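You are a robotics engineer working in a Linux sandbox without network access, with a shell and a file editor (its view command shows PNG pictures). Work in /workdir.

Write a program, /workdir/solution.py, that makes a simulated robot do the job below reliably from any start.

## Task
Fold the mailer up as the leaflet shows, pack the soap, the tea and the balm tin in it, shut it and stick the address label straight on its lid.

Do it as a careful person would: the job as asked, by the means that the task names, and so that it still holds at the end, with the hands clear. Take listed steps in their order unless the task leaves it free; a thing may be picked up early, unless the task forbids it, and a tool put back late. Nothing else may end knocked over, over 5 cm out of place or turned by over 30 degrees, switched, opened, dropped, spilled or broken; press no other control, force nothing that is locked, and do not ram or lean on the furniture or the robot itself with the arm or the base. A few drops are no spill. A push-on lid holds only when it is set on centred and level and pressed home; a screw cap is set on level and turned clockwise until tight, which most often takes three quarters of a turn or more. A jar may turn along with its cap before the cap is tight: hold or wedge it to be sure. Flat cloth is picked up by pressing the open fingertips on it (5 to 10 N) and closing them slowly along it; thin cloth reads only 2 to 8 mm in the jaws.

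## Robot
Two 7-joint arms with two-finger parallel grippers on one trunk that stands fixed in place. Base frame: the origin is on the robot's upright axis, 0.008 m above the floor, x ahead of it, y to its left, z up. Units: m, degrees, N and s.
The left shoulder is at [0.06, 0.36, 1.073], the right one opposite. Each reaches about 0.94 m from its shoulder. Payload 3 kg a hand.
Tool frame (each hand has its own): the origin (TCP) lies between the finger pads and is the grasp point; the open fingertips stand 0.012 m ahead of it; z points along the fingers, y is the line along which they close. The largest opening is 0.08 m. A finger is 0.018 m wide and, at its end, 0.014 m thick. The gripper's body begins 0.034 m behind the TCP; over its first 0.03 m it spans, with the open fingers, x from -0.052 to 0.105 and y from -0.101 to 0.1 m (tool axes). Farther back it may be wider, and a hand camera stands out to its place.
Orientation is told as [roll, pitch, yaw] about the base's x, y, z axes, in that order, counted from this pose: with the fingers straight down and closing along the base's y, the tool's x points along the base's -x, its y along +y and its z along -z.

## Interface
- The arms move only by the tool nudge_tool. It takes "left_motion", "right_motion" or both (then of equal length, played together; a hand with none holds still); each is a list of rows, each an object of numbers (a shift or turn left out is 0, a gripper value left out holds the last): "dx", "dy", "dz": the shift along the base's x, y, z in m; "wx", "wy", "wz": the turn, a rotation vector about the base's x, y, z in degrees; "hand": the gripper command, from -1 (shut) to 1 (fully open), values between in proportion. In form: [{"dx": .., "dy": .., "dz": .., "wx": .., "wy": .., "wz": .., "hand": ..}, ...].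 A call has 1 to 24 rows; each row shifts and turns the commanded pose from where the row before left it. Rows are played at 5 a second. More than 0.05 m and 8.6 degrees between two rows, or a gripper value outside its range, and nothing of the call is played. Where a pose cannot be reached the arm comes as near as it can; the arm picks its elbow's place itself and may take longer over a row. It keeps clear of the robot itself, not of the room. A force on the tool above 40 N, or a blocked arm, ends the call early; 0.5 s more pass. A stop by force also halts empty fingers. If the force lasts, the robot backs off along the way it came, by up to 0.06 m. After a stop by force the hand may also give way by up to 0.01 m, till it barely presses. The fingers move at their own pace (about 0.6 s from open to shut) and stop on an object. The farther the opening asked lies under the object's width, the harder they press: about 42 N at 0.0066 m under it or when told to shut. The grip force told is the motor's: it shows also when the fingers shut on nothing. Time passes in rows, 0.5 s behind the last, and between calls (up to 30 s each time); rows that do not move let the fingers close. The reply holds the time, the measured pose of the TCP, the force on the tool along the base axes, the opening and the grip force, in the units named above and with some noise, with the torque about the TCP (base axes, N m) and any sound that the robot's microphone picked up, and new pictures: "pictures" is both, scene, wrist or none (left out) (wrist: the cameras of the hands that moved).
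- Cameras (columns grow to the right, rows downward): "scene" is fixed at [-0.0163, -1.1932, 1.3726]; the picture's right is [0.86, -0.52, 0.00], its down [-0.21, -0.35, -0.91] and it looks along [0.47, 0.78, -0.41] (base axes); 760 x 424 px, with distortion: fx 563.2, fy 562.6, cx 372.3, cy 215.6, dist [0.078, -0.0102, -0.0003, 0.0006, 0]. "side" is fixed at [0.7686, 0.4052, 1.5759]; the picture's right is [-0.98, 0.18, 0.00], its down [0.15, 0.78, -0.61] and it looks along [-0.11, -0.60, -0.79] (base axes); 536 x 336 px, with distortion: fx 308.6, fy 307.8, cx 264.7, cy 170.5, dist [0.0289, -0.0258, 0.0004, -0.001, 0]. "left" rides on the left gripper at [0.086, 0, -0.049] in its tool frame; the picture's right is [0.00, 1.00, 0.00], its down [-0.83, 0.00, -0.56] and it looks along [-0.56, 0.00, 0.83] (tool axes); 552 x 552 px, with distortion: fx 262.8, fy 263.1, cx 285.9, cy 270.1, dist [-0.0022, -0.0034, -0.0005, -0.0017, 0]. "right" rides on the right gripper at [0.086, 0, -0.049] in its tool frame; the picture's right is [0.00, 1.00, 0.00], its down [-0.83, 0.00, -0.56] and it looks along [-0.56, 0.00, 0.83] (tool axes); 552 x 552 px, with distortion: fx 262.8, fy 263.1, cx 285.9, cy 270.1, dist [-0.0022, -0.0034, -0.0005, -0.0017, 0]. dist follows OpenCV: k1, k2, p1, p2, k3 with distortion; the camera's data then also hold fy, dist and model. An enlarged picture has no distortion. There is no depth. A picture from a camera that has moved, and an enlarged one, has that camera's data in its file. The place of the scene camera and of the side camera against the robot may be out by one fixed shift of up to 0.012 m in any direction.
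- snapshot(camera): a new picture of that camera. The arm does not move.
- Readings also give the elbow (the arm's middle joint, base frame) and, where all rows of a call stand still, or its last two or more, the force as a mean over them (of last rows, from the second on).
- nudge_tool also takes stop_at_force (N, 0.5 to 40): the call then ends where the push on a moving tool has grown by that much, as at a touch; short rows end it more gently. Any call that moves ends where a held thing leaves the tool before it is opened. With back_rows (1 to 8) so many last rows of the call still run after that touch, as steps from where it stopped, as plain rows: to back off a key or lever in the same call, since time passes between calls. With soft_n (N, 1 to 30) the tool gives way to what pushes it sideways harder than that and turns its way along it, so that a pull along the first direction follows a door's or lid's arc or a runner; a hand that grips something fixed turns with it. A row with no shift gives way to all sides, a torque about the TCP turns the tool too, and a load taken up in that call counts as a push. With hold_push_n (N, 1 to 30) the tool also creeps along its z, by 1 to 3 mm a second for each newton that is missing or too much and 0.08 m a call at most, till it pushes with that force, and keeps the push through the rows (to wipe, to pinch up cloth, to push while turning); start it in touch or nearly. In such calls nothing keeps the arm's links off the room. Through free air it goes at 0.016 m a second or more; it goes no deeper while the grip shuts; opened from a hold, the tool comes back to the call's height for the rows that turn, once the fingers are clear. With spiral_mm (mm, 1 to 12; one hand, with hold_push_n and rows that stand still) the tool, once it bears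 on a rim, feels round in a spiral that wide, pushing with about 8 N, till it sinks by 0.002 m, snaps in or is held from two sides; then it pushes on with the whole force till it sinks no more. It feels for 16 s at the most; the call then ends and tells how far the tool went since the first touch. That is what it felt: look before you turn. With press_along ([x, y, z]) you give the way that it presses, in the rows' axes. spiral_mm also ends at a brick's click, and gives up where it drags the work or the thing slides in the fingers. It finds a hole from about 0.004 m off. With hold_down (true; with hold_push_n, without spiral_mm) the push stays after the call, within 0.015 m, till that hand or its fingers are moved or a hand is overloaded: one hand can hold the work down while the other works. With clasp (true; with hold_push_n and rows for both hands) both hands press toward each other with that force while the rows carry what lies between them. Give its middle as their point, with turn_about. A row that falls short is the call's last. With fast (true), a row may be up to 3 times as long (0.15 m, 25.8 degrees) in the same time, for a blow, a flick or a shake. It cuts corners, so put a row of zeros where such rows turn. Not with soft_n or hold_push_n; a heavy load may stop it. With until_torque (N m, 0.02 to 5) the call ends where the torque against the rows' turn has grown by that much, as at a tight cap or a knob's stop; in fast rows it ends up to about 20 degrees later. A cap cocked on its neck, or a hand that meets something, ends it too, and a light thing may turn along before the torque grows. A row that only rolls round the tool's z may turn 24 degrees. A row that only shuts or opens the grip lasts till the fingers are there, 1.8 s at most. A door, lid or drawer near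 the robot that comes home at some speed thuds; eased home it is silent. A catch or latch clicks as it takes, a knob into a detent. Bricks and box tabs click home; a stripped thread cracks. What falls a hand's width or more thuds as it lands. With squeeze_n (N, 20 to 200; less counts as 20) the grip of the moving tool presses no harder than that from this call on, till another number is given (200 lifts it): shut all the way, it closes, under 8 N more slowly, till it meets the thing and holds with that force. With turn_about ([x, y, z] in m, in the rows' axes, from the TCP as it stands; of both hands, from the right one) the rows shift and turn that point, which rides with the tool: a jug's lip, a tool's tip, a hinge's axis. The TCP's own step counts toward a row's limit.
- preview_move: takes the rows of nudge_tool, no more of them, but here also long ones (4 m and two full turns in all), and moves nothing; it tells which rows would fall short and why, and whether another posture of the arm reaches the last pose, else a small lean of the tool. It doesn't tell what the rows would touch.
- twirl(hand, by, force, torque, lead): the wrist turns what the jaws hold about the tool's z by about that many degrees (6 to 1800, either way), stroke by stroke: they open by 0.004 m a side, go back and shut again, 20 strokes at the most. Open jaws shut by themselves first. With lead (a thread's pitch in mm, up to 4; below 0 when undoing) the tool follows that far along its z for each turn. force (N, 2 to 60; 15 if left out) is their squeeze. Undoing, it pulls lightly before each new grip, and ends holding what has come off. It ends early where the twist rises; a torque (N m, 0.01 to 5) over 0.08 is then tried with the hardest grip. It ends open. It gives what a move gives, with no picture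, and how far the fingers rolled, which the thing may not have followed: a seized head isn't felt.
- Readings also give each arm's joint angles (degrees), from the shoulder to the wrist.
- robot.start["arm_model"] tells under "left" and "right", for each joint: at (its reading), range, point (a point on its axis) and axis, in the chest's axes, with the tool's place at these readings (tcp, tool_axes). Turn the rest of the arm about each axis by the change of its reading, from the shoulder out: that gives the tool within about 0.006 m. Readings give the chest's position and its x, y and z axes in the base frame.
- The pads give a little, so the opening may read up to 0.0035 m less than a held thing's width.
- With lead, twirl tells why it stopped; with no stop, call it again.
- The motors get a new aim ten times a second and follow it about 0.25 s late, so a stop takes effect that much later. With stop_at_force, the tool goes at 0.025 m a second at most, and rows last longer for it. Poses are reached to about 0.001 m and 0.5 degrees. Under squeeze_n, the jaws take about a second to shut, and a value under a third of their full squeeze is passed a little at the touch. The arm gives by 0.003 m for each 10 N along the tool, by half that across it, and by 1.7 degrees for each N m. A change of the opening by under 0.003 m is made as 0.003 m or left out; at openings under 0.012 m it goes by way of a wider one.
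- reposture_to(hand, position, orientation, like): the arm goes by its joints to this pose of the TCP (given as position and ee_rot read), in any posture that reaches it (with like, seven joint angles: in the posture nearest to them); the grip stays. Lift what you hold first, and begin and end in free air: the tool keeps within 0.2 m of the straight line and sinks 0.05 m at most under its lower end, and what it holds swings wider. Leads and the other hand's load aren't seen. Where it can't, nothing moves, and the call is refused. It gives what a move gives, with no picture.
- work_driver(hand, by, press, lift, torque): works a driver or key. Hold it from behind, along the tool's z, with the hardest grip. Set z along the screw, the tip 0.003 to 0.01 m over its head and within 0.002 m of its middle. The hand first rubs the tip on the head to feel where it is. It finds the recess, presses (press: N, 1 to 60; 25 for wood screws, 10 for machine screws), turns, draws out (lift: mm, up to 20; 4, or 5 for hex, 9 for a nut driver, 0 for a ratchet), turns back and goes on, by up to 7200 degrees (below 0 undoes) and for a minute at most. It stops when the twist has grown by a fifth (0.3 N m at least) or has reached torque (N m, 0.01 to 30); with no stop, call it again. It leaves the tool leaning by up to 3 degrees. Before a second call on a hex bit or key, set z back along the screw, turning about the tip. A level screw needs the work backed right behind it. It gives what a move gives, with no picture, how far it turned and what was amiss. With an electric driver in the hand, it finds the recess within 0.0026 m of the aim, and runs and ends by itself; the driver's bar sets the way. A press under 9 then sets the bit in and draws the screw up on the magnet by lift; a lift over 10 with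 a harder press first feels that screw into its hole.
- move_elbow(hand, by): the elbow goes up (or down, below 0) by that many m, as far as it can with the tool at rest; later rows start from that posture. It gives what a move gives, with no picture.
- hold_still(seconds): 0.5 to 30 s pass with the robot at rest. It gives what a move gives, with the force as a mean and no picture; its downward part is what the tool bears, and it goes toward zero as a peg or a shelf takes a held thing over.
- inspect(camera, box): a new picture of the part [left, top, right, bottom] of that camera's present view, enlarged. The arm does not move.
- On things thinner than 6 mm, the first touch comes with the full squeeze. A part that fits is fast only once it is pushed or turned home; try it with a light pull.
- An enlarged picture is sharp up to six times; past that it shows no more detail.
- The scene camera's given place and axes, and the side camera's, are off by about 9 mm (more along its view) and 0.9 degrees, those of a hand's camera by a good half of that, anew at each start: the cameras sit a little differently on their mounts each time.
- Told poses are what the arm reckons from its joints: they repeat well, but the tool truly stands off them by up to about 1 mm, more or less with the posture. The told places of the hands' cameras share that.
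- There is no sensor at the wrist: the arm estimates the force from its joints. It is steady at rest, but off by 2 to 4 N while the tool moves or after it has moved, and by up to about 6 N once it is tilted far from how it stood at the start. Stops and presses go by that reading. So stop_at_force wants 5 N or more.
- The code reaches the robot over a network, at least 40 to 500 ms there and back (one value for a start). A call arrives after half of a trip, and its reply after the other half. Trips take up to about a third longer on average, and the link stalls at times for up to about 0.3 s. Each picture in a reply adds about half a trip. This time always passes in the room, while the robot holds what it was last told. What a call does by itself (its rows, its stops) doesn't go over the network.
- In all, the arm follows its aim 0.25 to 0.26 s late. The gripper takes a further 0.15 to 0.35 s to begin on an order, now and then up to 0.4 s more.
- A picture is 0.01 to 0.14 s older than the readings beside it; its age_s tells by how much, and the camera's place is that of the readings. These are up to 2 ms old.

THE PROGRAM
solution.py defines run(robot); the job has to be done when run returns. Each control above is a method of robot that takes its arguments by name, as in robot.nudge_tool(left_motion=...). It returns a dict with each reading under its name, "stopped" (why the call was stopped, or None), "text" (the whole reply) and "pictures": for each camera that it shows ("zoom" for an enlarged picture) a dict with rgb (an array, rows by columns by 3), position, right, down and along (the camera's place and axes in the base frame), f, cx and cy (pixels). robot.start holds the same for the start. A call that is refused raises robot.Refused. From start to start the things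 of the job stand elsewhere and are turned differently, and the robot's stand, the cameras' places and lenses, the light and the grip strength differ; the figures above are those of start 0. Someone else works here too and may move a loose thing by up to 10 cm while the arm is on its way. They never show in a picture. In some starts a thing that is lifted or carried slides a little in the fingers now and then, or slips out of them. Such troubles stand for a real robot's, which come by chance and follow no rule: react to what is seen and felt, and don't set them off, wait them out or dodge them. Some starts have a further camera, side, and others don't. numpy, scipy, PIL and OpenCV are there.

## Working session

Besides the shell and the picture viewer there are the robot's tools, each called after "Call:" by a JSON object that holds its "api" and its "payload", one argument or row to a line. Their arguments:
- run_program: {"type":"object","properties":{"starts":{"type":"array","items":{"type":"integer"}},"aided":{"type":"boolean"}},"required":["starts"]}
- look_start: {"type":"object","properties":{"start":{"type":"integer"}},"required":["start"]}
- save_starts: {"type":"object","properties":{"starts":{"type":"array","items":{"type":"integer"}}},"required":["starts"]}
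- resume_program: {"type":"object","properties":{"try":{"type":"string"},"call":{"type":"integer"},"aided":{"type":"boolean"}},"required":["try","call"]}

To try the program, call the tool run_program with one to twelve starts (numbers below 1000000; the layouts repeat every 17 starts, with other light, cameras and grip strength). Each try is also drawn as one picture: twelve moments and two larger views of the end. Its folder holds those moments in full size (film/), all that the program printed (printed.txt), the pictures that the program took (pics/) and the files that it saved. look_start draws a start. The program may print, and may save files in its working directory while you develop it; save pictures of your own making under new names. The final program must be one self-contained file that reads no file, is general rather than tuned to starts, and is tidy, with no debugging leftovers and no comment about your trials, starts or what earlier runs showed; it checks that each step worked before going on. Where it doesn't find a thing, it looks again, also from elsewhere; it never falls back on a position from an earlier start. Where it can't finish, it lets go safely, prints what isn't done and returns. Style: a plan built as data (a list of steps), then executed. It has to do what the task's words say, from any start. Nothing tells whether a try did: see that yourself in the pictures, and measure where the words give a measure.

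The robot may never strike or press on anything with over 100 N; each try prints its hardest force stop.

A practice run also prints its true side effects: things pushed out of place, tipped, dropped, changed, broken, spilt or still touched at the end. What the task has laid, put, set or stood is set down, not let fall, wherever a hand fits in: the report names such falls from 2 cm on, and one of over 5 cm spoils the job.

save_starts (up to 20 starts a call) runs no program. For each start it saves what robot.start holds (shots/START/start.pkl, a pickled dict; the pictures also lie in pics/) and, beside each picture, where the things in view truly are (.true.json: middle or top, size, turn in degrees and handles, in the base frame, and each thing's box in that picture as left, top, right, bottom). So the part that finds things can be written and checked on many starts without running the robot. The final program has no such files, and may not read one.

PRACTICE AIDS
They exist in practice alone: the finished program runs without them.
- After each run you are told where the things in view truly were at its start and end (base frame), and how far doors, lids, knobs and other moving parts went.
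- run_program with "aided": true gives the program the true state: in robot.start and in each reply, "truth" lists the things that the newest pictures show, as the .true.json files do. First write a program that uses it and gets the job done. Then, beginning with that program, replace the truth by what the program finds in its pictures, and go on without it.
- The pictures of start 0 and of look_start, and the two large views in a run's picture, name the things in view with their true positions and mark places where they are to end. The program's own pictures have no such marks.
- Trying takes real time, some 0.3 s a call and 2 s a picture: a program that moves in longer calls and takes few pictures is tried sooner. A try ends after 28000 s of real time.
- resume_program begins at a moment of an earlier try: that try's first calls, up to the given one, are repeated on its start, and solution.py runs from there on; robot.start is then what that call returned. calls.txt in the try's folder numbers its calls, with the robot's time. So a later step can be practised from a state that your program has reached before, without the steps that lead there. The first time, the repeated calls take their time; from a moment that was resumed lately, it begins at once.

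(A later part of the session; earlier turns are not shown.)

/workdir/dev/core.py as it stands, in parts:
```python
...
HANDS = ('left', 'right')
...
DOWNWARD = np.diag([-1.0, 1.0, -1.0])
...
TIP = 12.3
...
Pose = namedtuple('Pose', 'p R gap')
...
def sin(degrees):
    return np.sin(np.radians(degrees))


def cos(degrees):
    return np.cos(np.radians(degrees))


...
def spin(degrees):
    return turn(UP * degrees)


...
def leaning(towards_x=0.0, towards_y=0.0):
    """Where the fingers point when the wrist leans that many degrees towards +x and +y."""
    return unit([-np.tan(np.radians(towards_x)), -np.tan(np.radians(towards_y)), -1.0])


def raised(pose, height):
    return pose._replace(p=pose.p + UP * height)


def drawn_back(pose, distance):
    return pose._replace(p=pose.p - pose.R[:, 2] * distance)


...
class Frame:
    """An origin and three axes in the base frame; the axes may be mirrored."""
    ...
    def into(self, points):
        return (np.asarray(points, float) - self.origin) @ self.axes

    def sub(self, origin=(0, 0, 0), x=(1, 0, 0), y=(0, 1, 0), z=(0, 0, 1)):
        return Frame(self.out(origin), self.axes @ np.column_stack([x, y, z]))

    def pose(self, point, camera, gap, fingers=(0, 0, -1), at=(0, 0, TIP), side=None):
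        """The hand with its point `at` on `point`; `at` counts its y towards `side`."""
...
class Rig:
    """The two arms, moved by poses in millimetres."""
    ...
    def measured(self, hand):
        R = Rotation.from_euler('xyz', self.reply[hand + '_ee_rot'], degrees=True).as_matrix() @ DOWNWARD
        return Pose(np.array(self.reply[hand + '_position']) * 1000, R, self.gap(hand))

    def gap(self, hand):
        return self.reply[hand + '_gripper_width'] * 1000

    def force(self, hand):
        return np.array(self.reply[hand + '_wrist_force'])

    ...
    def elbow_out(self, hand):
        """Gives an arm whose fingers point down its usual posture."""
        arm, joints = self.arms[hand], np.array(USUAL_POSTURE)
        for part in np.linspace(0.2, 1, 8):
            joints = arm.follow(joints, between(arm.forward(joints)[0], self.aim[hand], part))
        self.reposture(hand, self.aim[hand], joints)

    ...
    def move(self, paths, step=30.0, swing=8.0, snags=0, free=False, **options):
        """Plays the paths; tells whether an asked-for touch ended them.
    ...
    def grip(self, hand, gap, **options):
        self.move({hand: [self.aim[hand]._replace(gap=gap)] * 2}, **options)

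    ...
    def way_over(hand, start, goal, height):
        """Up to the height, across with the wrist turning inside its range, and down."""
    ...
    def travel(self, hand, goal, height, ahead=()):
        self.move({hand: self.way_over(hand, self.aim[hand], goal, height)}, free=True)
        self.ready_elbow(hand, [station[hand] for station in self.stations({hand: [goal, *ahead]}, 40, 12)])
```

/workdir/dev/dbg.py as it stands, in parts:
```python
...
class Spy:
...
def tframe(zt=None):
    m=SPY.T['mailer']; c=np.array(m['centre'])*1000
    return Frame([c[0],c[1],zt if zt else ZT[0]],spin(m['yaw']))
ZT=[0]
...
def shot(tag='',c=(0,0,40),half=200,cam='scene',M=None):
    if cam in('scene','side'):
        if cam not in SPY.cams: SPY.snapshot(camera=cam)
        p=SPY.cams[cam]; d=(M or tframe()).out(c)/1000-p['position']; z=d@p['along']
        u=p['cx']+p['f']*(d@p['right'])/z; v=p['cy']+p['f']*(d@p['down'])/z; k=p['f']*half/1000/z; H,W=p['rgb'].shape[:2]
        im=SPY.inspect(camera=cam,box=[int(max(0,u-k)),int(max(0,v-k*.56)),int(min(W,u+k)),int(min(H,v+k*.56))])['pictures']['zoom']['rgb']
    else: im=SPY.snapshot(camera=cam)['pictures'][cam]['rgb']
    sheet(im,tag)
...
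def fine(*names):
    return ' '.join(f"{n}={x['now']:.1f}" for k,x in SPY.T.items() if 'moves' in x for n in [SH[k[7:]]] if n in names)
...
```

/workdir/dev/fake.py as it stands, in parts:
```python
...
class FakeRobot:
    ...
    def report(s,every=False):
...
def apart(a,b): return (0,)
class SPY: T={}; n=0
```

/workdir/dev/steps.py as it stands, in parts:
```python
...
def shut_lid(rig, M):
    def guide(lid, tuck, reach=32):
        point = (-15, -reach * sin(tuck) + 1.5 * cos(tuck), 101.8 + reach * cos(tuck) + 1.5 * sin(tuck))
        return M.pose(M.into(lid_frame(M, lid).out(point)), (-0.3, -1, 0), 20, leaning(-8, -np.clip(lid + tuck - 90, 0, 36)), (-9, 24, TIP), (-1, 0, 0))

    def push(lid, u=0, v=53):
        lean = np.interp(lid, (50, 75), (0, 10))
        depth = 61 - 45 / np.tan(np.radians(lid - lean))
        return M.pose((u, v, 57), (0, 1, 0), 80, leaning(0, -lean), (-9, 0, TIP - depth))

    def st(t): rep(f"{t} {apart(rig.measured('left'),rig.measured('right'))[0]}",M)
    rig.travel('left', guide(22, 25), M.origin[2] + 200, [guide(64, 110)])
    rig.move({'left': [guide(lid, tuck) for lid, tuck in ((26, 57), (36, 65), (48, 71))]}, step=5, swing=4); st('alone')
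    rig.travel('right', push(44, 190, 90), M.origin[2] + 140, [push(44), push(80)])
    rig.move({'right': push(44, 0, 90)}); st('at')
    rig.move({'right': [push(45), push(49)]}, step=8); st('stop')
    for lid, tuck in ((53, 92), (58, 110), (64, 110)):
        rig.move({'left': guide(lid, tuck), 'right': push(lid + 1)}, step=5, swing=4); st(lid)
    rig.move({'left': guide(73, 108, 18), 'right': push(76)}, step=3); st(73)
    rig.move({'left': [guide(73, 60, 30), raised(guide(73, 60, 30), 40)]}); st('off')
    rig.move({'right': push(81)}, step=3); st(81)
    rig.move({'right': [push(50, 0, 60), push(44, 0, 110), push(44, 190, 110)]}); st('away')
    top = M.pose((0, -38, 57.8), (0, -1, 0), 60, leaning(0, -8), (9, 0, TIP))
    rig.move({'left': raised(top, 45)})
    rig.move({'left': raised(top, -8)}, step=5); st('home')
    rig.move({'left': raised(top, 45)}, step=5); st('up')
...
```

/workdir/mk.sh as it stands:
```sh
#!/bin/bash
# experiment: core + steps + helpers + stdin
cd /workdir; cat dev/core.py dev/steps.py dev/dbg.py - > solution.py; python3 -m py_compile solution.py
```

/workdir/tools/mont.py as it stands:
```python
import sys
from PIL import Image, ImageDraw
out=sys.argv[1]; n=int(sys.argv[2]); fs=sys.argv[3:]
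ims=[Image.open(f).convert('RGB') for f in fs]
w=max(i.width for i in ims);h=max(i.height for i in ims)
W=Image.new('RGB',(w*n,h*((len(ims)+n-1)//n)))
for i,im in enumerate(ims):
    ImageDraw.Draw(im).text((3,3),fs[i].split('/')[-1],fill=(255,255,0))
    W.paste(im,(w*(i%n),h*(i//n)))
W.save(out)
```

Call:
{"api": "resume_program", "payload": {
  "try": "074_start15",
  "call": 231,
  "aided": true
}}

```text
start 15: the program ran to its end; ended at 529 s after 23 calls; force stops 0; side effects: none; picture: runs/075_start15/film.png
truly, at the start (base frame, m): mailer middle [0.647, -0.155, 0.733], turned -1.0 degrees; soap middle [0.563, 0.153, 0.743], turned -77.0 degrees; mailer inside top [0.648, -0.151, 0.735], turned -1.0 degrees; tea middle [0.764, 0.209, 0.743], turned -60.0 degrees; balm tin middle [0.639, -0.331, 0.742], turned 17.0 degrees; address label middle [0.814, -0.453, 0.807], turned -118.0 degrees; mailer left front ear middle [0.524, -0.232, 0.733], turned to -0.0 degrees (shut 90.0, open 0.0); mailer left inner wall middle [0.455, -0.153, 0.733], turned to -0.0 degrees (shut 90.0, open 0.0); mailer left wall top middle [0.486, -0.153, 0.733], turned to -0.0 degrees (shut 90.0, open 0.0); mailer left outer wall middle [0.516, -0.153, 0.733], turned to -0.0 degrees (shut 90.0, open 0.0); mailer left lid wing middle [0.538, 0.005, 0.733], turned to 0.0 degrees (shut 90.0, open 0.0); mailer left back ear middle [0.526, -0.075, 0.733], turned to 0.0 degrees (shut 90.0, open 0.0); mailer front wall middle [0.646, -0.235, 0.733], turned to -0.0 degrees (shut 90.0, open 0.0); mailer tuck flap middle [0.651, 0.078, 0.733], turned to -0.0 degrees (shut 90.0, open 0.0); mailer lid middle [0.65, 0.003, 0.733], turned to -0.0 degrees (shut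 90.0, open 0.0); mailer back wall middle [0.649, -0.075, 0.733], turned to -0.0 degrees (shut 90.0, open 0.0)
truly, at the end (base frame, m): soap middle [0.495, 0.296, 0.743], turned -45.0 degrees; mailer inside top [0.576, -0.001, 0.735], turned -91.0 degrees; tea middle [0.772, 0.238, 0.743], turned -84.0 degrees; balm tin middle [0.639, -0.331, 0.742], turned 17.0 degrees; address label middle [0.814, -0.453, 0.807], turned -118.0 degrees; mailer lid middle [0.573, -0.001, 0.786], turned to 91.4 degrees (shut 90.0, open 0.0); mailer front wall middle [0.52, -0.001, 0.76], turned to 89.2 degrees (shut 90.0, open 0.0); mailer tuck flap middle [0.523, -0.001, 0.759], turned to 88.1 degrees (shut 90.0, open 0.0); mailer left wall top middle [0.574, 0.099, 0.789], turned to 80.6 degrees (shut 90.0, open 0.0); mailer back wall middle [0.624, -0.002, 0.761], turned to 91.2 degrees (shut 90.0, open 0.0); mailer right wall top middle [0.571, -0.102, 0.789], turned to 83.9 degrees (shut 90.0, open 0.0); mailer left lid wing middle [0.574, 0.089, 0.766], turned to 94.3 degrees (shut 90.0, open 0.0); mailer right lid wing middle [0.572, -0.092, 0.766], turned to 94.8 degrees (shut 90.0, open 0.0); mailer left inner wall middle [0.574, 0.095, 0.762], turned to 98.5 degrees (shut 90.0, open 0.0); mailer right inner wall middle [0.571, -0.098, 0.762], turned to 95.3 degrees (shut 90.0, open 0.0); mailer left outer wall middle [0.574, 0.102, 0.761], turned to 89.6 degrees (shut 90.0, open 0.0)
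truly, parts that move: mailer left front ear turns from 90 (shut) to 0 (open) degrees: -0 at the start, -0 to 89.5 on the way, 89.5 at the end; mailer left inner wall turns from 90 (shut) to 0 (open) degrees: -0 at the start, -0 to 99.9 on the way, 98.5 at the end; mailer left wall top turns from 90 (shut) to 0 (open) degrees: -0 at the start, -0 to 80.6 on the way, 80.6 at the end; mailer left outer wall turns from 90 (shut) to 0 (open) degrees: -0 at the start, -0 to 90.4 on the way, 89.6 at the end; mailer left lid wing turns from 90 (shut) to 0 (open) degrees: 0 at the start, -1.2 to 172 on the way, 94.3 at the end; mailer left back ear turns from 90 (shut) to 0 (open) degrees: 0 at the start, 0 to 0 on the way, 0 at the end; mailer front wall turns from 90 (shut) to 0 (open) degrees: -0 at the start, -0 to 89.5 on the way, 89.2 at the end; mailer tuck flap turns from 90 (shut) to 0 (open) degrees: -0 at the start, -0 to 108.2 on the way, 88.1 at the end
alone 31: B=91 F=90 LI=98 LT=81 LW=94 Lid=43 RI=95 RO=90 RT=84 RW=95 Tk=79 |-0,-1 0 t0|3,2,2|-1,-1,0
at 96: LO=90 |1,1 0 t0|0,2,1|2,1,-0
stop 61: Lid=45 Tk=76 |1,-2 0 t0|-1,1,1|1,2,5
53 56: Lid=52 Tk=92 |1,-0 -1 t0|0,-1,2|0,2,5
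58 51: Lid=57 Tk=107 |1,2 0 t0|1,-2,4|0,4,6
64 50: Lid=63 |2,1 0 t0|0,-1,4|-0,4,7
73 51: Lid=68 Tk=104 |1,2 -1 t0|0,2,-0|0,-1,15
  >>13 left hand out of reach, approached as far as the arm can: row 3 (row 3: the arm would meet the other arm; short by 0.01 m and 0.0 
off 68: Lid=74 Tk=101 |2,-0 0 t0|-1,1,-1|-0,-0,6
81 67:  |2,-0 0 t0|-1,1,-1|0,-0,6
away 177:  |2,-1 0 t0|-2,1,2|-1,-1,-1
home 98: Lid=91 Tk=88 |1,1 -1 t0|-2,-0,12|0,-1,-0
up 99:  |1,1 -1 t0|-1,1,-2|0,-1,-0
end: B=91 F=89 LFe=90 LI=98 LO=90 LT=81 LW=94 Lid=91 RI=95 RO=90 RT=84 RW=95 Tk=88 |0,0 0 t0|-1,1,-2|0,-1,-1
23 Tk=88.1 Lid=91.4
```

```bash
cd /workdir; sed -i "s/\[guide(73, 60, 30), raised(guide(73, 60, 30), 40)\]/[guide(73, 60, 30), drawn_back(guide(73, 60, 30), 30)]/" dev/steps.py
cat > /tmp/e.py <<'E'
def run(robot):
    rig=Rig(Spy(robot)); ZT[0]=731.6
    SPY.snapshot(camera='side')
    for k,t in SPY.T.items():
        if 'label' in k or 'feed' in k: print(t)
    t=SPY.T['address label']; L=Frame(np.array(t['centre'])*1000,spin(t['yaw']))
    rig.move({'left':rig.way_over('left',rig.aim['left'],Pose(np.array([520,250,950.]),DOWNWARD,60),950)})
    for tag,P in(('top',L.pose((0,-30,70),(0,-1,0),80,leaning(0,-12))),('front',L.pose((0,-85,5),(0,0,1),80,leaning(0,-65)))):
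        rig.travel('right',P,950)
        im=SPY.snapshot(camera='right')['pictures']['right']['rgb']; cv2.imwrite(tag+'.png',im[...,::-1])
    print(SPY.n)
    shot('w',c=(0,0,0),half=110,M=L); shot('s',c=(0,0,0),half=130,cam='side',M=L)
E
./mk.sh < /tmp/e.py
```

```text
(no output)
```

Call:
{"api": "resume_program", "payload": {
  "try": "075_start15",
  "call": 251,
  "aided": true
}}

```text
start 15: the program ran to its end; ended at 550 s after 10 calls; force stops 0; side effects: none; picture: runs/076_start15/film.png
truly, at the start (base frame, m): mailer middle [0.647, -0.155, 0.733], turned -1.0 degrees; soap middle [0.563, 0.153, 0.743], turned -77.0 degrees; mailer inside top [0.648, -0.151, 0.735], turned -1.0 degrees; tea middle [0.764, 0.209, 0.743], turned -60.0 degrees; balm tin middle [0.639, -0.331, 0.742], turned 17.0 degrees; address label middle [0.814, -0.453, 0.807], turned -118.0 degrees; mailer left front ear middle [0.524, -0.232, 0.733], turned to -0.0 degrees (shut 90.0, open 0.0); mailer left inner wall middle [0.455, -0.153, 0.733], turned to -0.0 degrees (shut 90.0, open 0.0); mailer left wall top middle [0.486, -0.153, 0.733], turned to -0.0 degrees (shut 90.0, open 0.0); mailer left outer wall middle [0.516, -0.153, 0.733], turned to -0.0 degrees (shut 90.0, open 0.0); mailer left lid wing middle [0.538, 0.005, 0.733], turned to 0.0 degrees (shut 90.0, open 0.0); mailer left back ear middle [0.526, -0.075, 0.733], turned to 0.0 degrees (shut 90.0, open 0.0); mailer front wall middle [0.646, -0.235, 0.733], turned to -0.0 degrees (shut 90.0, open 0.0); mailer tuck flap middle [0.651, 0.078, 0.733], turned to -0.0 degrees (shut 90.0, open 0.0); mailer lid middle [0.65, 0.003, 0.733], turned to -0.0 degrees (shut 90.0, open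 0.0); mailer back wall middle [0.649, -0.075, 0.733], turned to -0.0 degrees (shut 90.0, open 0.0)
truly, at the end (base frame, m): mailer middle [0.572, -0.001, 0.733], turned -91.0 degrees; soap middle [0.495, 0.296, 0.743], turned -45.0 degrees; tea middle [0.772, 0.238, 0.743], turned -84.0 degrees; balm tin middle [0.639, -0.331, 0.742], turned 17.0 degrees; address label middle [0.814, -0.453, 0.807], turned -118.0 degrees; label feeder middle [0.85, -0.472, 0.769], turned -118.0 degrees; mailer left wall top middle [0.574, 0.099, 0.789], turned to 80.6 degrees (shut 90.0, open 0.0); mailer left front ear middle [0.544, 0.099, 0.76], turned to 89.5 degrees (shut 90.0, open 0.0); mailer left outer wall middle [0.574, 0.102, 0.761], turned to 89.6 degrees (shut 90.0, open 0.0); mailer left inner wall middle [0.574, 0.095, 0.762], turned to 98.5 degrees (shut 90.0, open 0.0); mailer left lid wing middle [0.574, 0.089, 0.766], turned to 94.3 degrees (shut 90.0, open 0.0); mailer lid middle [0.573, -0.001, 0.786], turned to 91.4 degrees (shut 90.0, open 0.0); mailer front wall middle [0.52, -0.001, 0.76], turned to 89.2 degrees (shut 90.0, open 0.0); mailer tuck flap middle [0.523, -0.001, 0.759], turned to 88.1 degrees (shut 90.0, open 0.0); mailer back wall middle [0.624, -0.002, 0.761], turned to 91.2 degrees (shut 90.0, open 0.0); mailer right wall top middle [0.571, -0.102, 0.789], turned to 83.9 degrees (shut 90.0, open 0.0)
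truly, parts that move: mailer left front ear turns from 90 (shut) to 0 (open) degrees: -0 at the start, -0 to 89.5 on the way, 89.5 at the end; mailer left inner wall turns from 90 (shut) to 0 (open) degrees: -0 at the start, -0 to 98.5 on the way, 98.5 at the end; mailer left wall top turns from 90 (shut) to 0 (open) degrees: -0 at the start, -0 to 80.6 on the way, 80.6 at the end; mailer left outer wall turns from 90 (shut) to 0 (open) degrees: -0 at the start, -0 to 89.6 on the way, 89.6 at the end; mailer left lid wing turns from 90 (shut) to 0 (open) degrees: 0 at the start, 0 to 94.3 on the way, 94.3 at the end; mailer left back ear turns from 90 (shut) to 0 (open) degrees: 0 at the start, 0 to 0 on the way, 0 at the end; mailer front wall turns from 90 (shut) to 0 (open) degrees: -0 at the start, -0 to 89.5 on the way, 89.2 at the end; mailer tuck flap turns from 90 (shut) to 0 (open) degrees: -0 at the start, -0 to 108.2 on the way, 88.1 at the end
{'name': 'address label', 'centre': [0.814, -0.453, 0.807], 'size': [0.06, 0.085, 0.0], 'yaw': -118.0, 'tilt': 0, 'foot_top_z': [0.806, 0.808]}
8
```

```bash
cd /workdir/runs/076_start15 && ls . pics; python3 ../../tools/mont.py /tmp/m.png 2 top.png front.png sheet.png
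```

```text
.:
calls.txt
film
film.png
front.png
joints.txt
pics
printed.txt
sheet.png
solution.py
top.png

pics:
299_scene.json
299_scene.png
300_side.json
300_side.png
304_right.json
304_right.png
307_right.json
307_right.png
308_zoom.json
308_zoom.png
309_zoom.json
309_zoom.png
```

View /tmp/m.png

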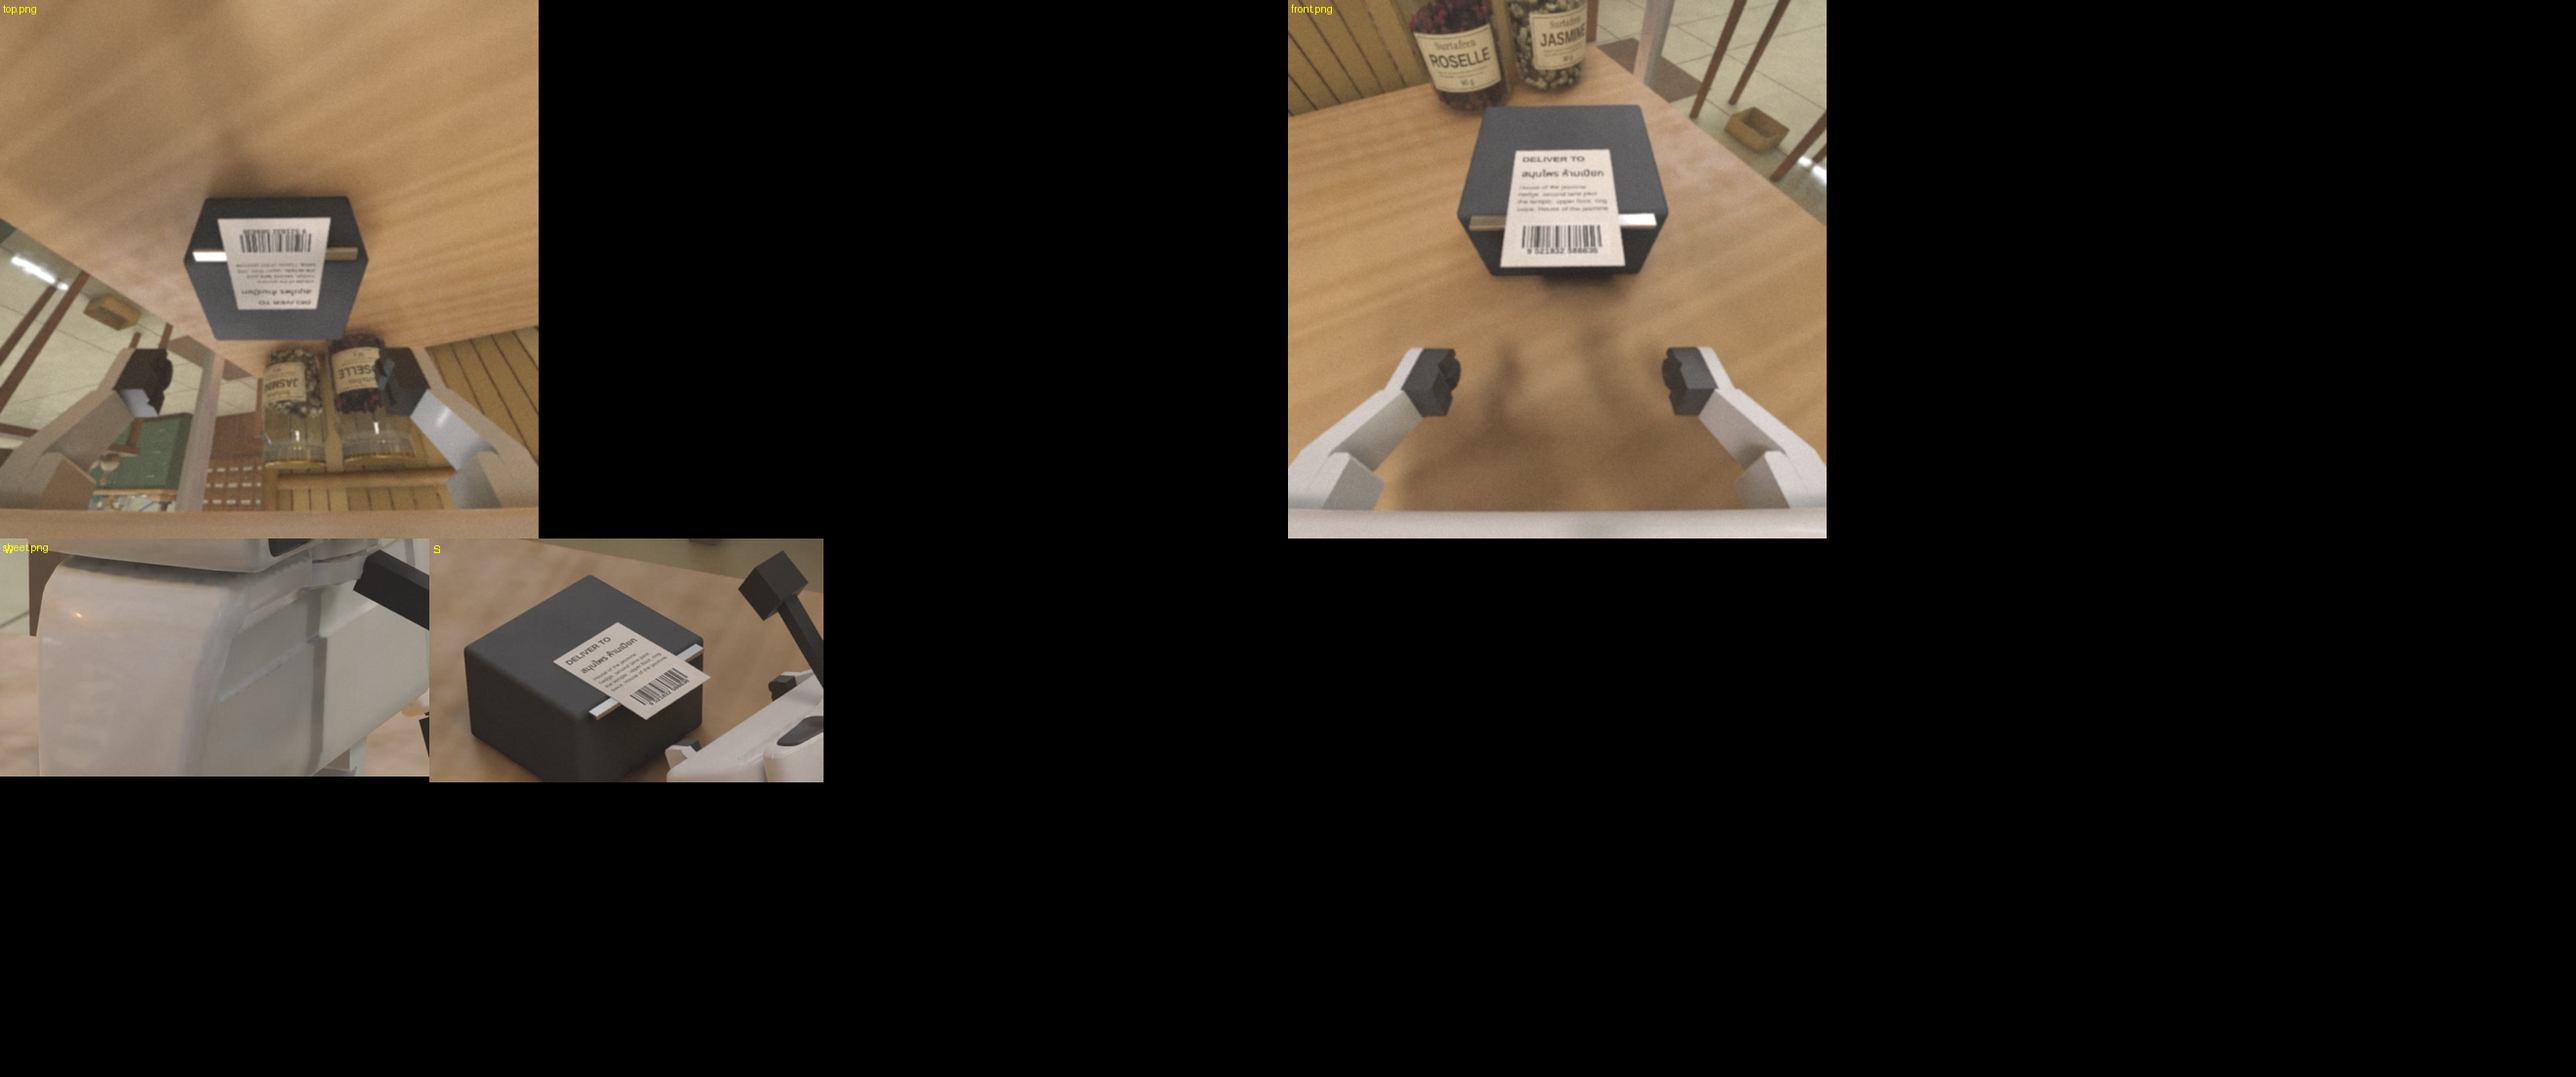

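```bash
cd /workdir && cat >> dev/steps.py <<'E'


def label_hold(F, back, height, pitch, gap, camera=1):
    return F.pose((0, -back, height), (camera, 0, 0), gap, (0, cos(pitch), -sin(pitch)))


def take_label(rig, L, camera=1):
    hold = label_hold(L, 31, 0, 33, 30, camera)
    rig.travel('right', label_hold(L, 70, 0, 33, 30, camera), L.origin[2] + 110, [hold, raised(hold, 90)])
    rig.move({'right': hold}, step=8); shot('at',c=(0,0,0),half=130,cam='side',M=L)
    rig.grip('right', 0); print(rig.gap('right'), SPY.T['address label']); shot('shut',cam='right')
    for a in (20,40,60):
        rig.move({'right': label_hold(L, 31-a*.3, a, 33, 0, camera)}, step=5); print(rig.force('right')); shot(a,c=(0,0,30),half=130,cam='side',M=L)
    rig.move({'right': label_hold(L, 13, 110, 33, 0, camera)}, step=8); shot('up',c=(0,0,80),half=130,cam='side',M=L); shot('up',cam='right')
    print(SPY.T['address label'], rig.measured('right').p)
E
cat > /tmp/e.py <<'E'
def run(robot):
    rig=Rig(Spy(robot)); ZT[0]=731.6
    SPY.snapshot(camera='side')
    t=SPY.T['address label']; L=Frame(np.array(t['centre'])*1000,spin(t['yaw']))
    rig.move({'left':rig.way_over('left',rig.aim['left'],Pose(np.array([520,250,950.]),DOWNWARD,60),950)})
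    take_label(rig,L); print(SPY.n)
E
./mk.sh < /tmp/e.py
```

```text
(no output)
```

Call:
{"api": "resume_program", "payload": {
  "try": "075_start15",
  "call": 251,
  "aided": true
}}

```text
start 15: the program ran to its end; ended at 551 s after 17 calls; force stops 0; side effects: order label is still touched; picture: runs/077_start15/film.png
truly, at the start (base frame, m): mailer middle [0.647, -0.155, 0.733], turned -1.0 degrees; soap middle [0.563, 0.153, 0.743], turned -77.0 degrees; mailer inside top [0.648, -0.151, 0.735], turned -1.0 degrees; tea middle [0.764, 0.209, 0.743], turned -60.0 degrees; balm tin middle [0.639, -0.331, 0.742], turned 17.0 degrees; address label middle [0.814, -0.453, 0.807], turned -118.0 degrees; mailer left front ear middle [0.524, -0.232, 0.733], turned to -0.0 degrees (shut 90.0, open 0.0); mailer left inner wall middle [0.455, -0.153, 0.733], turned to -0.0 degrees (shut 90.0, open 0.0); mailer left wall top middle [0.486, -0.153, 0.733], turned to -0.0 degrees (shut 90.0, open 0.0); mailer left outer wall middle [0.516, -0.153, 0.733], turned to -0.0 degrees (shut 90.0, open 0.0); mailer left lid wing middle [0.538, 0.005, 0.733], turned to 0.0 degrees (shut 90.0, open 0.0); mailer left back ear middle [0.526, -0.075, 0.733], turned to 0.0 degrees (shut 90.0, open 0.0); mailer front wall middle [0.646, -0.235, 0.733], turned to -0.0 degrees (shut 90.0, open 0.0); mailer tuck flap middle [0.651, 0.078, 0.733], turned to -0.0 degrees (shut 90.0, open 0.0); mailer lid middle [0.65, 0.003, 0.733], turned to -0.0 degrees (shut 90.0, open 0.0); mailer back wall middle [0.649, -0.075, 0.733], turned to -0.0 degrees (shut 90.0, open 0.0)
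truly, at the end (base frame, m): mailer middle [0.572, -0.001, 0.733], turned -91.0 degrees; soap middle [0.495, 0.296, 0.743], turned -45.0 degrees; tea middle [0.772, 0.238, 0.743], turned -84.0 degrees; balm tin middle [0.639, -0.331, 0.742], turned 17.0 degrees; address label middle [0.824, -0.459, 0.897], turned -118.0 degrees; label feeder middle [0.85, -0.472, 0.769], turned -118.0 degrees; mailer left wall top middle [0.574, 0.099, 0.789], turned to 80.6 degrees (shut 90.0, open 0.0); mailer left outer wall middle [0.574, 0.102, 0.761], turned to 89.6 degrees (shut 90.0, open 0.0); mailer left inner wall middle [0.574, 0.095, 0.762], turned to 98.5 degrees (shut 90.0, open 0.0); mailer left lid wing middle [0.574, 0.089, 0.766], turned to 94.3 degrees (shut 90.0, open 0.0); mailer lid middle [0.573, -0.001, 0.786], turned to 91.4 degrees (shut 90.0, open 0.0); mailer front wall middle [0.52, -0.001, 0.76], turned to 89.2 degrees (shut 90.0, open 0.0); mailer tuck flap middle [0.523, -0.001, 0.759], turned to 88.1 degrees (shut 90.0, open 0.0); sealed herb jar middle [1.099, -0.469, 0.807], turned -103.0 degrees; mailer back wall middle [0.624, -0.002, 0.761], turned to 91.2 degrees (shut 90.0, open 0.0); sealed herb jar middle [1.096, -0.579, 0.807], turned -86.0 degrees
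truly, parts that move: mailer left front ear turns from 90 (shut) to 0 (open) degrees: -0 at the start, -0 to -0 on the way, -0 at the end; mailer left inner wall turns from 90 (shut) to 0 (open) degrees: -0 at the start, -0 to 98.5 on the way, 98.5 at the end; mailer left wall top turns from 90 (shut) to 0 (open) degrees: -0 at the start, -0 to 80.6 on the way, 80.6 at the end; mailer left outer wall turns from 90 (shut) to 0 (open) degrees: -0 at the start, -0 to 89.6 on the way, 89.6 at the end; mailer left lid wing turns from 90 (shut) to 0 (open) degrees: 0 at the start, 0 to 94.3 on the way, 94.3 at the end; mailer left back ear turns from 90 (shut) to 0 (open) degrees: 0 at the start, 0 to 0 on the way, 0 at the end; mailer front wall turns from 90 (shut) to 0 (open) degrees: -0 at the start, -0 to 89.2 on the way, 89.2 at the end; mailer tuck flap turns from 90 (shut) to 0 (open) degrees: -0 at the start, -0 to 88.1 on the way, 88.1 at the end
2.8 {'name': 'address label', 'centre': [0.815, -0.454, 0.811], 'size': [0.06, 0.085, 0.0], 'yaw': -118.0, 'tilt': 0, 'foot_top_z': [0.807, 0.816]}
[-1.3  1.3 -2.1]
[-1.1  0.4 -1.1]
[-0.9  0.6 -1.7]
{'name': 'address label', 'centre': [0.824, -0.459, 0.897], 'size': [0.06, 0.085, 0.0], 'yaw': -118.0, 'tilt': 38, 'foot_top_z': [0.871, 0.922]} [ 793.4 -442.2  923.1]
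17
```

View /workdir/runs/077_start15/sheet.png

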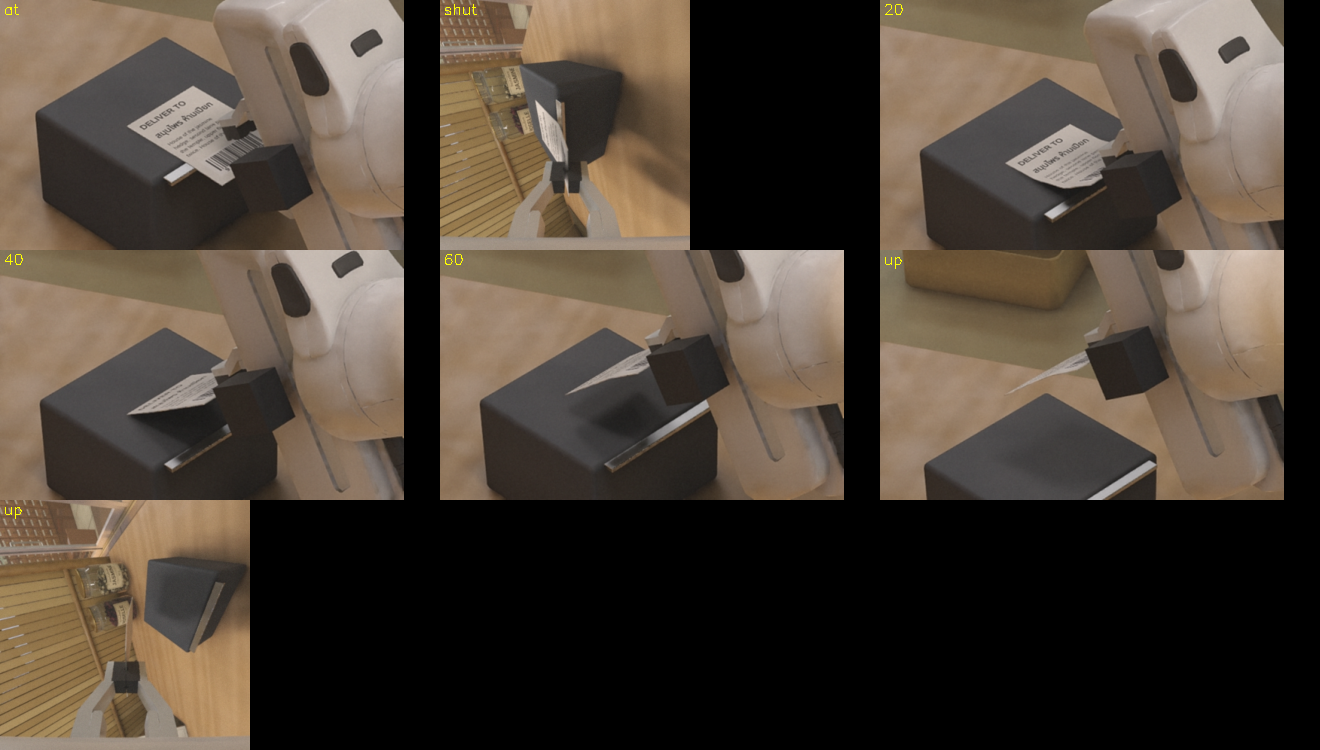

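```bash
cd /workdir; cat >> dev/steps.py <<'E'


def lay_label(rig, M, camera=1):
    L = M.sub((0, 2.4, 57))
    def st(t):
        shot(t,c=(0,0,20),half=130,M=L); x=SPY.T['address label']; print(t,L.into(np.array(x['centre'])*1000),x['yaw']-L.yaw,x['tilt'],np.array(x['foot_top_z'])*1000-L.origin[2],rig.force('right'),fine('Lid'))
    def hold(back, height, gap=0):
        return label_hold(L, back, height, 43, gap, camera)
    rig.travel('right', hold(8, 70), L.origin[2] + 140, [hold(28, 14)]); st('over')
    rig.move({'right': [hold(8, 54), hold(11, 50)]}, step=3); st('touch')
    rig.move({'right': [hold(19, 40), hold(24, 30), hold(27.5, 20), hold(29, 15)]}, step=3); st('laid'); print(SPY.n)
    opened = [hold(29 - gap / 2 * sin(43), 15 + gap / 2 * cos(43), gap) for gap in (16, 16, 16, 16)]
    rig.move({'right': opened}); st('open')
    rig.move({'right': hold(36, 19, 16)}, step=2); st('back')
    rig.move({'right': hold(70, 19, 16)}, step=3); st('out')
E
cat > /tmp/e.py <<'E'
def run(robot):
    rig=Rig(Spy(robot)); ZT[0]=731.6
    rig.aim['right']=rig.aim['right']._replace(gap=0)
    SPY.snapshot(camera='side')
    lay_label(rig,tframe()); print(SPY.n)
E
./mk.sh < /tmp/e.py
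```

```text
(no output)
```

Call:
{"api": "resume_program", "payload": {
  "try": "077_start15",
  "call": 266,
  "aided": true
}}

```text
start 15: the program ran to its end; ended at 570 s after 14 calls; force stops 0; side effects: order label is still touched; picture: runs/078_start15/film.png
truly, at the start (base frame, m): mailer middle [0.647, -0.155, 0.733], turned -1.0 degrees; soap middle [0.563, 0.153, 0.743], turned -77.0 degrees; mailer inside top [0.648, -0.151, 0.735], turned -1.0 degrees; tea middle [0.764, 0.209, 0.743], turned -60.0 degrees; balm tin middle [0.639, -0.331, 0.742], turned 17.0 degrees; address label middle [0.814, -0.453, 0.807], turned -118.0 degrees; mailer left front ear middle [0.524, -0.232, 0.733], turned to -0.0 degrees (shut 90.0, open 0.0); mailer left inner wall middle [0.455, -0.153, 0.733], turned to -0.0 degrees (shut 90.0, open 0.0); mailer left wall top middle [0.486, -0.153, 0.733], turned to -0.0 degrees (shut 90.0, open 0.0); mailer left outer wall middle [0.516, -0.153, 0.733], turned to -0.0 degrees (shut 90.0, open 0.0); mailer left lid wing middle [0.538, 0.005, 0.733], turned to 0.0 degrees (shut 90.0, open 0.0); mailer left back ear middle [0.526, -0.075, 0.733], turned to 0.0 degrees (shut 90.0, open 0.0); mailer front wall middle [0.646, -0.235, 0.733], turned to -0.0 degrees (shut 90.0, open 0.0); mailer tuck flap middle [0.651, 0.078, 0.733], turned to -0.0 degrees (shut 90.0, open 0.0); mailer lid middle [0.65, 0.003, 0.733], turned to -0.0 degrees (shut 90.0, open 0.0); mailer back wall middle [0.649, -0.075, 0.733], turned to -0.0 degrees (shut 90.0, open 0.0)
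truly, at the end (base frame, m): mailer middle [0.53, -0.002, 0.733], turned -93.0 degrees; soap middle [0.495, 0.296, 0.743], turned -45.0 degrees; mailer inside top [0.534, -0.003, 0.735], turned -93.0 degrees; tea middle [0.772, 0.238, 0.743], turned -84.0 degrees; balm tin middle [0.639, -0.331, 0.742], turned 17.0 degrees; address label middle [0.533, -0.002, 0.799], turned -94.0 degrees; mailer lid middle [0.53, -0.002, 0.786], turned to 91.4 degrees (shut 90.0, open 0.0); mailer tuck flap middle [0.48, 0.001, 0.76], turned to 88.1 degrees (shut 90.0, open 0.0); mailer front wall middle [0.477, 0.001, 0.76], turned to 89.3 degrees (shut 90.0, open 0.0); mailer back wall middle [0.582, -0.005, 0.761], turned to 91.1 degrees (shut 90.0, open 0.0); mailer left lid wing middle [0.536, 0.088, 0.766], turned to 94.3 degrees (shut 90.0, open 0.0); mailer left wall top middle [0.536, 0.098, 0.789], turned to 80.6 degrees (shut 90.0, open 0.0); mailer right lid wing middle [0.525, -0.093, 0.766], turned to 94.8 degrees (shut 90.0, open 0.0); mailer right wall top middle [0.524, -0.102, 0.789], turned to 83.9 degrees (shut 90.0, open 0.0); mailer left front ear middle [0.506, 0.099, 0.76], turned to 89.5 degrees (shut 90.0, open 0.0); mailer left inner wall middle [0.536, 0.094, 0.762], turned to 98.5 degrees (shut 90.0, open 0.0)
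truly, parts that move: mailer left front ear turns from 90 (shut) to 0 (open) degrees: -0 at the start, -0 to 89.5 on the way, 89.5 at the end; mailer left inner wall turns from 90 (shut) to 0 (open) degrees: -0 at the start, -0 to 98.5 on the way, 98.5 at the end; mailer left wall top turns from 90 (shut) to 0 (open) degrees: -0 at the start, -0 to 80.6 on the way, 80.6 at the end; mailer left outer wall turns from 90 (shut) to 0 (open) degrees: -0 at the start, -0 to 89.6 on the way, 89.6 at the end; mailer left lid wing turns from 90 (shut) to 0 (open) degrees: 0 at the start, 0 to 94.3 on the way, 94.3 at the end; mailer left back ear turns from 90 (shut) to 0 (open) degrees: 0 at the start, 0 to 0 on the way, 0 at the end; mailer front wall turns from 90 (shut) to 0 (open) degrees: -0 at the start, -0 to 89.3 on the way, 89.3 at the end; mailer tuck flap turns from 90 (shut) to 0 (open) degrees: -0 at the start, -0 to 88.1 on the way, 88.1 at the end
over [-1.3 12.6 46.4] 0.0 48 [15.4 77.4] [-1.1  0.1  0.1] Lid=91.4
touch [-1.3 13.6 29.4] 0.0 42 [ 1.4 57.4] [0.2 1.9 1. ] Lid=91.4
laid [-1.1  2.6 11.4] 0.0 3 [ 0.4 22.4] [-1.2  0.   1.6] Lid=91.4
8
open [-1.1  2.6 11.4] 0.0 6 [ 0.4 22.4] [-2.2  1.  -1. ] Lid=91.4
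back [ 0.1 -8.4 10.4] 0.0 16 [ 0.4 20.4] [0.  0.2 0.2] Lid=91.4
out [  1.7 -41.4  10.4] -3.0 17 [ 0.4 20.4] [-0.1  1.1  0.1] Lid=91.4
14
```

View /workdir/runs/078_start15/sheet.png

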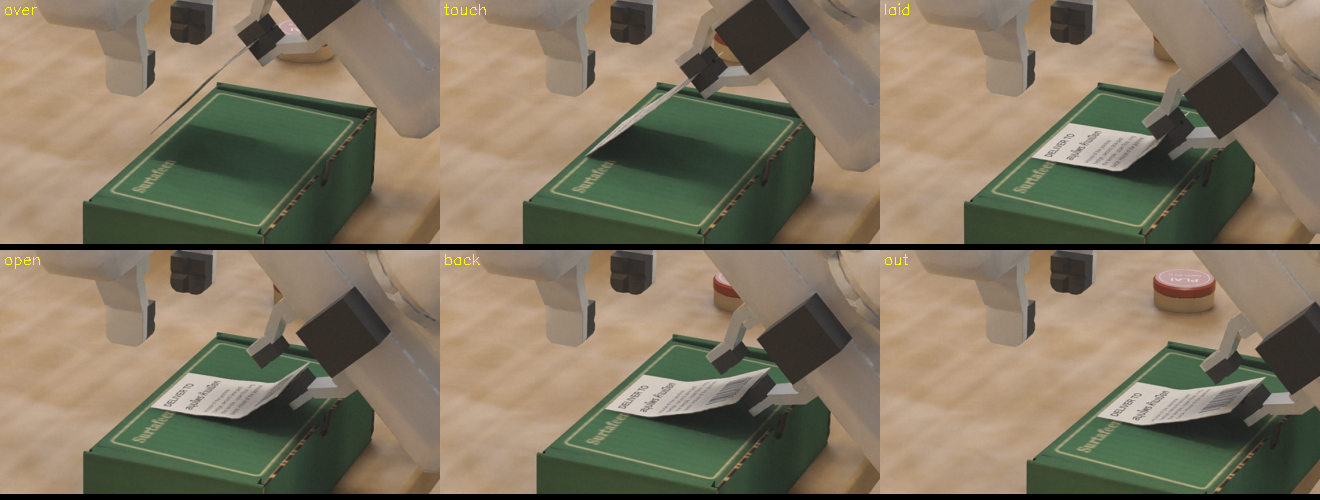

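```bash
cd /workdir && python3 - <<'E'
s=open('dev/steps.py').read()
a=s.index("    opened = [hold(29")
s=s[:a]+'''    def dab(v, gap, lean=0):
        return L.pose((0, v, 0), (0, 1, 0), gap, leaning(0, lean), (9 * np.sign(lean), 0, TIP))
    rig.travel('left', drawn_back(dab(34, 20, 22), 30), L.origin[2] + 120, [dab(-34, 20)])
    rig.move({'left': [raised(dab(34, 20, 22), 4), raised(dab(34, 20, 22), -8)]}, step=5); st(f"pressed {apart(rig.measured('left'),rig.measured('right'))}"); print(SPY.n)
    opened = [hold(29 - gap / 2 * sin(43), 15 + gap / 2 * cos(43), gap) for gap in (16, 16, 16, 16)]
    rig.move({'right': opened})
    for b in (30,36,44):
        rig.move({'right': hold(b, 19, 16)}, step=2); st(b)
    rig.move({'right': [hold(70, 19, 16), hold(150, 90, 16)]}, step=8); st('out')
    rig.move({'left': raised(rig.aim['left'], 25)})
    rig.move({'left': [raised(dab(v, gap), h) for gap in (4, 30) for v in (33, 16, 0, -16, -33) for h in (12, -5, -5, 12)]}, step=6)
    rig.move({'left': raised(rig.aim['left'], 100)}); st('done')
'''
open('dev/steps.py','w').write(s)
E
cat > /tmp/o2.py <<'E'
exec(open('/workdir/dev/fake.py').read())
import io,contextlib
shot=lambda *a,**k:0
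SPY.T['address label']={'centre':[0,0,0],'yaw':0,'tilt':0,'foot_top_z':[0,0]}
for x in (450,570):
    R=FakeRobot(); rig=Rig(R); [rig.elbow_out(h) for h in HANDS]; M=Frame([x,0,735],spin(-90))
    with contextlib.redirect_stdout(io.StringIO()):
        rig.move({'left':Pose(np.array([520,250,950.]),DOWNWARD,60)})
        take_label(rig,Frame([x+200,-430,810],spin(-100)))
        lay_label(rig,M)
    R.report()
E
timeout 100 python3 /tmp/o2.py; ./mk.sh < /tmp/e.py
```

```text
take_label:r                     q6  35 lim5  -4 elbow  41.. 50 hands 999 arms 511 miss 0
lay_label:l                      q6  48 lim2  22 elbow  26.. 70 hands   7 arms 190 miss 0
lay_label:r                      q6  69 lim4  21 elbow  38.. 41 hands  11 arms 185 miss 0
calls 30 elbow moves 3
take_label:r                     q6  31 lim5   5 elbow  37.. 50 hands 999 arms 511 miss 0
lay_label:l                      q6  48 lim2  18 elbow  26.. 70 hands   7 arms 190 miss 0
lay_label:r                      q6  64 lim4  30 elbow  42.. 47 hands  11 arms 185 miss 0
calls 30 elbow moves 3
```

```bash
cd /workdir && sed -i 's/dab(34, 20, 22)/dab(34, 20, 26)/g' dev/steps.py; ./mk.sh < /tmp/e.py
```

```text
(no output)
```

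Call:
{"api": "resume_program", "payload": {
  "try": "077_start15",
  "call": 266,
  "aided": true
}}

```text
start 15: the program crashed; ended at 551 s after 1 calls; force stops 0; side effects: order label is still touched; picture: runs/079_start15/film.png
truly, at the start (base frame, m): mailer middle [0.647, -0.155, 0.733], turned -1.0 degrees; soap middle [0.563, 0.153, 0.743], turned -77.0 degrees; mailer inside top [0.648, -0.151, 0.735], turned -1.0 degrees; tea middle [0.764, 0.209, 0.743], turned -60.0 degrees; balm tin middle [0.639, -0.331, 0.742], turned 17.0 degrees; address label middle [0.814, -0.453, 0.807], turned -118.0 degrees; mailer left front ear middle [0.524, -0.232, 0.733], turned to -0.0 degrees (shut 90.0, open 0.0); mailer left inner wall middle [0.455, -0.153, 0.733], turned to -0.0 degrees (shut 90.0, open 0.0); mailer left wall top middle [0.486, -0.153, 0.733], turned to -0.0 degrees (shut 90.0, open 0.0); mailer left outer wall middle [0.516, -0.153, 0.733], turned to -0.0 degrees (shut 90.0, open 0.0); mailer left lid wing middle [0.538, 0.005, 0.733], turned to 0.0 degrees (shut 90.0, open 0.0); mailer left back ear middle [0.526, -0.075, 0.733], turned to 0.0 degrees (shut 90.0, open 0.0); mailer front wall middle [0.646, -0.235, 0.733], turned to -0.0 degrees (shut 90.0, open 0.0); mailer tuck flap middle [0.651, 0.078, 0.733], turned to -0.0 degrees (shut 90.0, open 0.0); mailer lid middle [0.65, 0.003, 0.733], turned to -0.0 degrees (shut 90.0, open 0.0); mailer back wall middle [0.649, -0.075, 0.733], turned to -0.0 degrees (shut 90.0, open 0.0)
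truly, at the end (base frame, m): soap middle [0.495, 0.296, 0.743], turned -45.0 degrees; tea middle [0.772, 0.238, 0.743], turned -84.0 degrees; balm tin middle [0.639, -0.331, 0.742], turned 17.0 degrees; address label middle [0.824, -0.459, 0.897], turned -118.0 degrees; label feeder middle [0.85, -0.472, 0.769], turned -118.0 degrees; mailer left wall top middle [0.574, 0.099, 0.789], turned to 80.6 degrees (shut 90.0, open 0.0); mailer left outer wall middle [0.574, 0.102, 0.761], turned to 89.6 degrees (shut 90.0, open 0.0); mailer left inner wall middle [0.574, 0.095, 0.762], turned to 98.5 degrees (shut 90.0, open 0.0); mailer left lid wing middle [0.574, 0.089, 0.766], turned to 94.3 degrees (shut 90.0, open 0.0); mailer lid middle [0.573, -0.001, 0.786], turned to 91.4 degrees (shut 90.0, open 0.0); mailer front wall middle [0.52, -0.001, 0.76], turned to 89.2 degrees (shut 90.0, open 0.0); mailer tuck flap middle [0.523, -0.001, 0.759], turned to 88.1 degrees (shut 90.0, open 0.0); sealed herb jar middle [1.099, -0.469, 0.807], turned -103.0 degrees; mailer back wall middle [0.624, -0.002, 0.761], turned to 91.2 degrees (shut 90.0, open 0.0); sealed herb jar middle [1.096, -0.579, 0.807], turned -86.0 degrees; mailer right wall top middle [0.571, -0.102, 0.789], turned to 83.9 degrees (shut 90.0, open 0.0)
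truly, parts that move: mailer left front ear turns from 90 (shut) to 0 (open) degrees: -0 at the start, -0 to -0 on the way, -0 at the end; mailer left inner wall turns from 90 (shut) to 0 (open) degrees: -0 at the start, -0 to 98.5 on the way, 98.5 at the end; mailer left wall top turns from 90 (shut) to 0 (open) degrees: -0 at the start, -0 to 80.6 on the way, 80.6 at the end; mailer left outer wall turns from 90 (shut) to 0 (open) degrees: -0 at the start, -0 to 89.6 on the way, 89.6 at the end; mailer left lid wing turns from 90 (shut) to 0 (open) degrees: 0 at the start, 0 to 94.3 on the way, 94.3 at the end; mailer left back ear turns from 90 (shut) to 0 (open) degrees: 0 at the start, 0 to 0 on the way, 0 at the end; mailer front wall turns from 90 (shut) to 0 (open) degrees: -0 at the start, -0 to 89.2 on the way, 89.2 at the end; mailer tuck flap turns from 90 (shut) to 0 (open) degrees: -0 at the start, -0 to 88.1 on the way, 88.1 at the end
Traceback (most recent call last):
  File "solution.py", line 816, in run
    lay_label(rig,tframe()); print(SPY.n)
                  ~~~~~~^^
  File "solution.py", line 728, in tframe
    m=SPY.T['mailer']; c=np.array(m['centre'])*1000
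      ~~~~~^^^^^^^^^^
KeyError: 'mailer'
```

View /workdir/runs/079_start15/sheet.png

```text
The path /workdir/runs/079_start15/sheet.png does not exist. Please provide a valid path.
```

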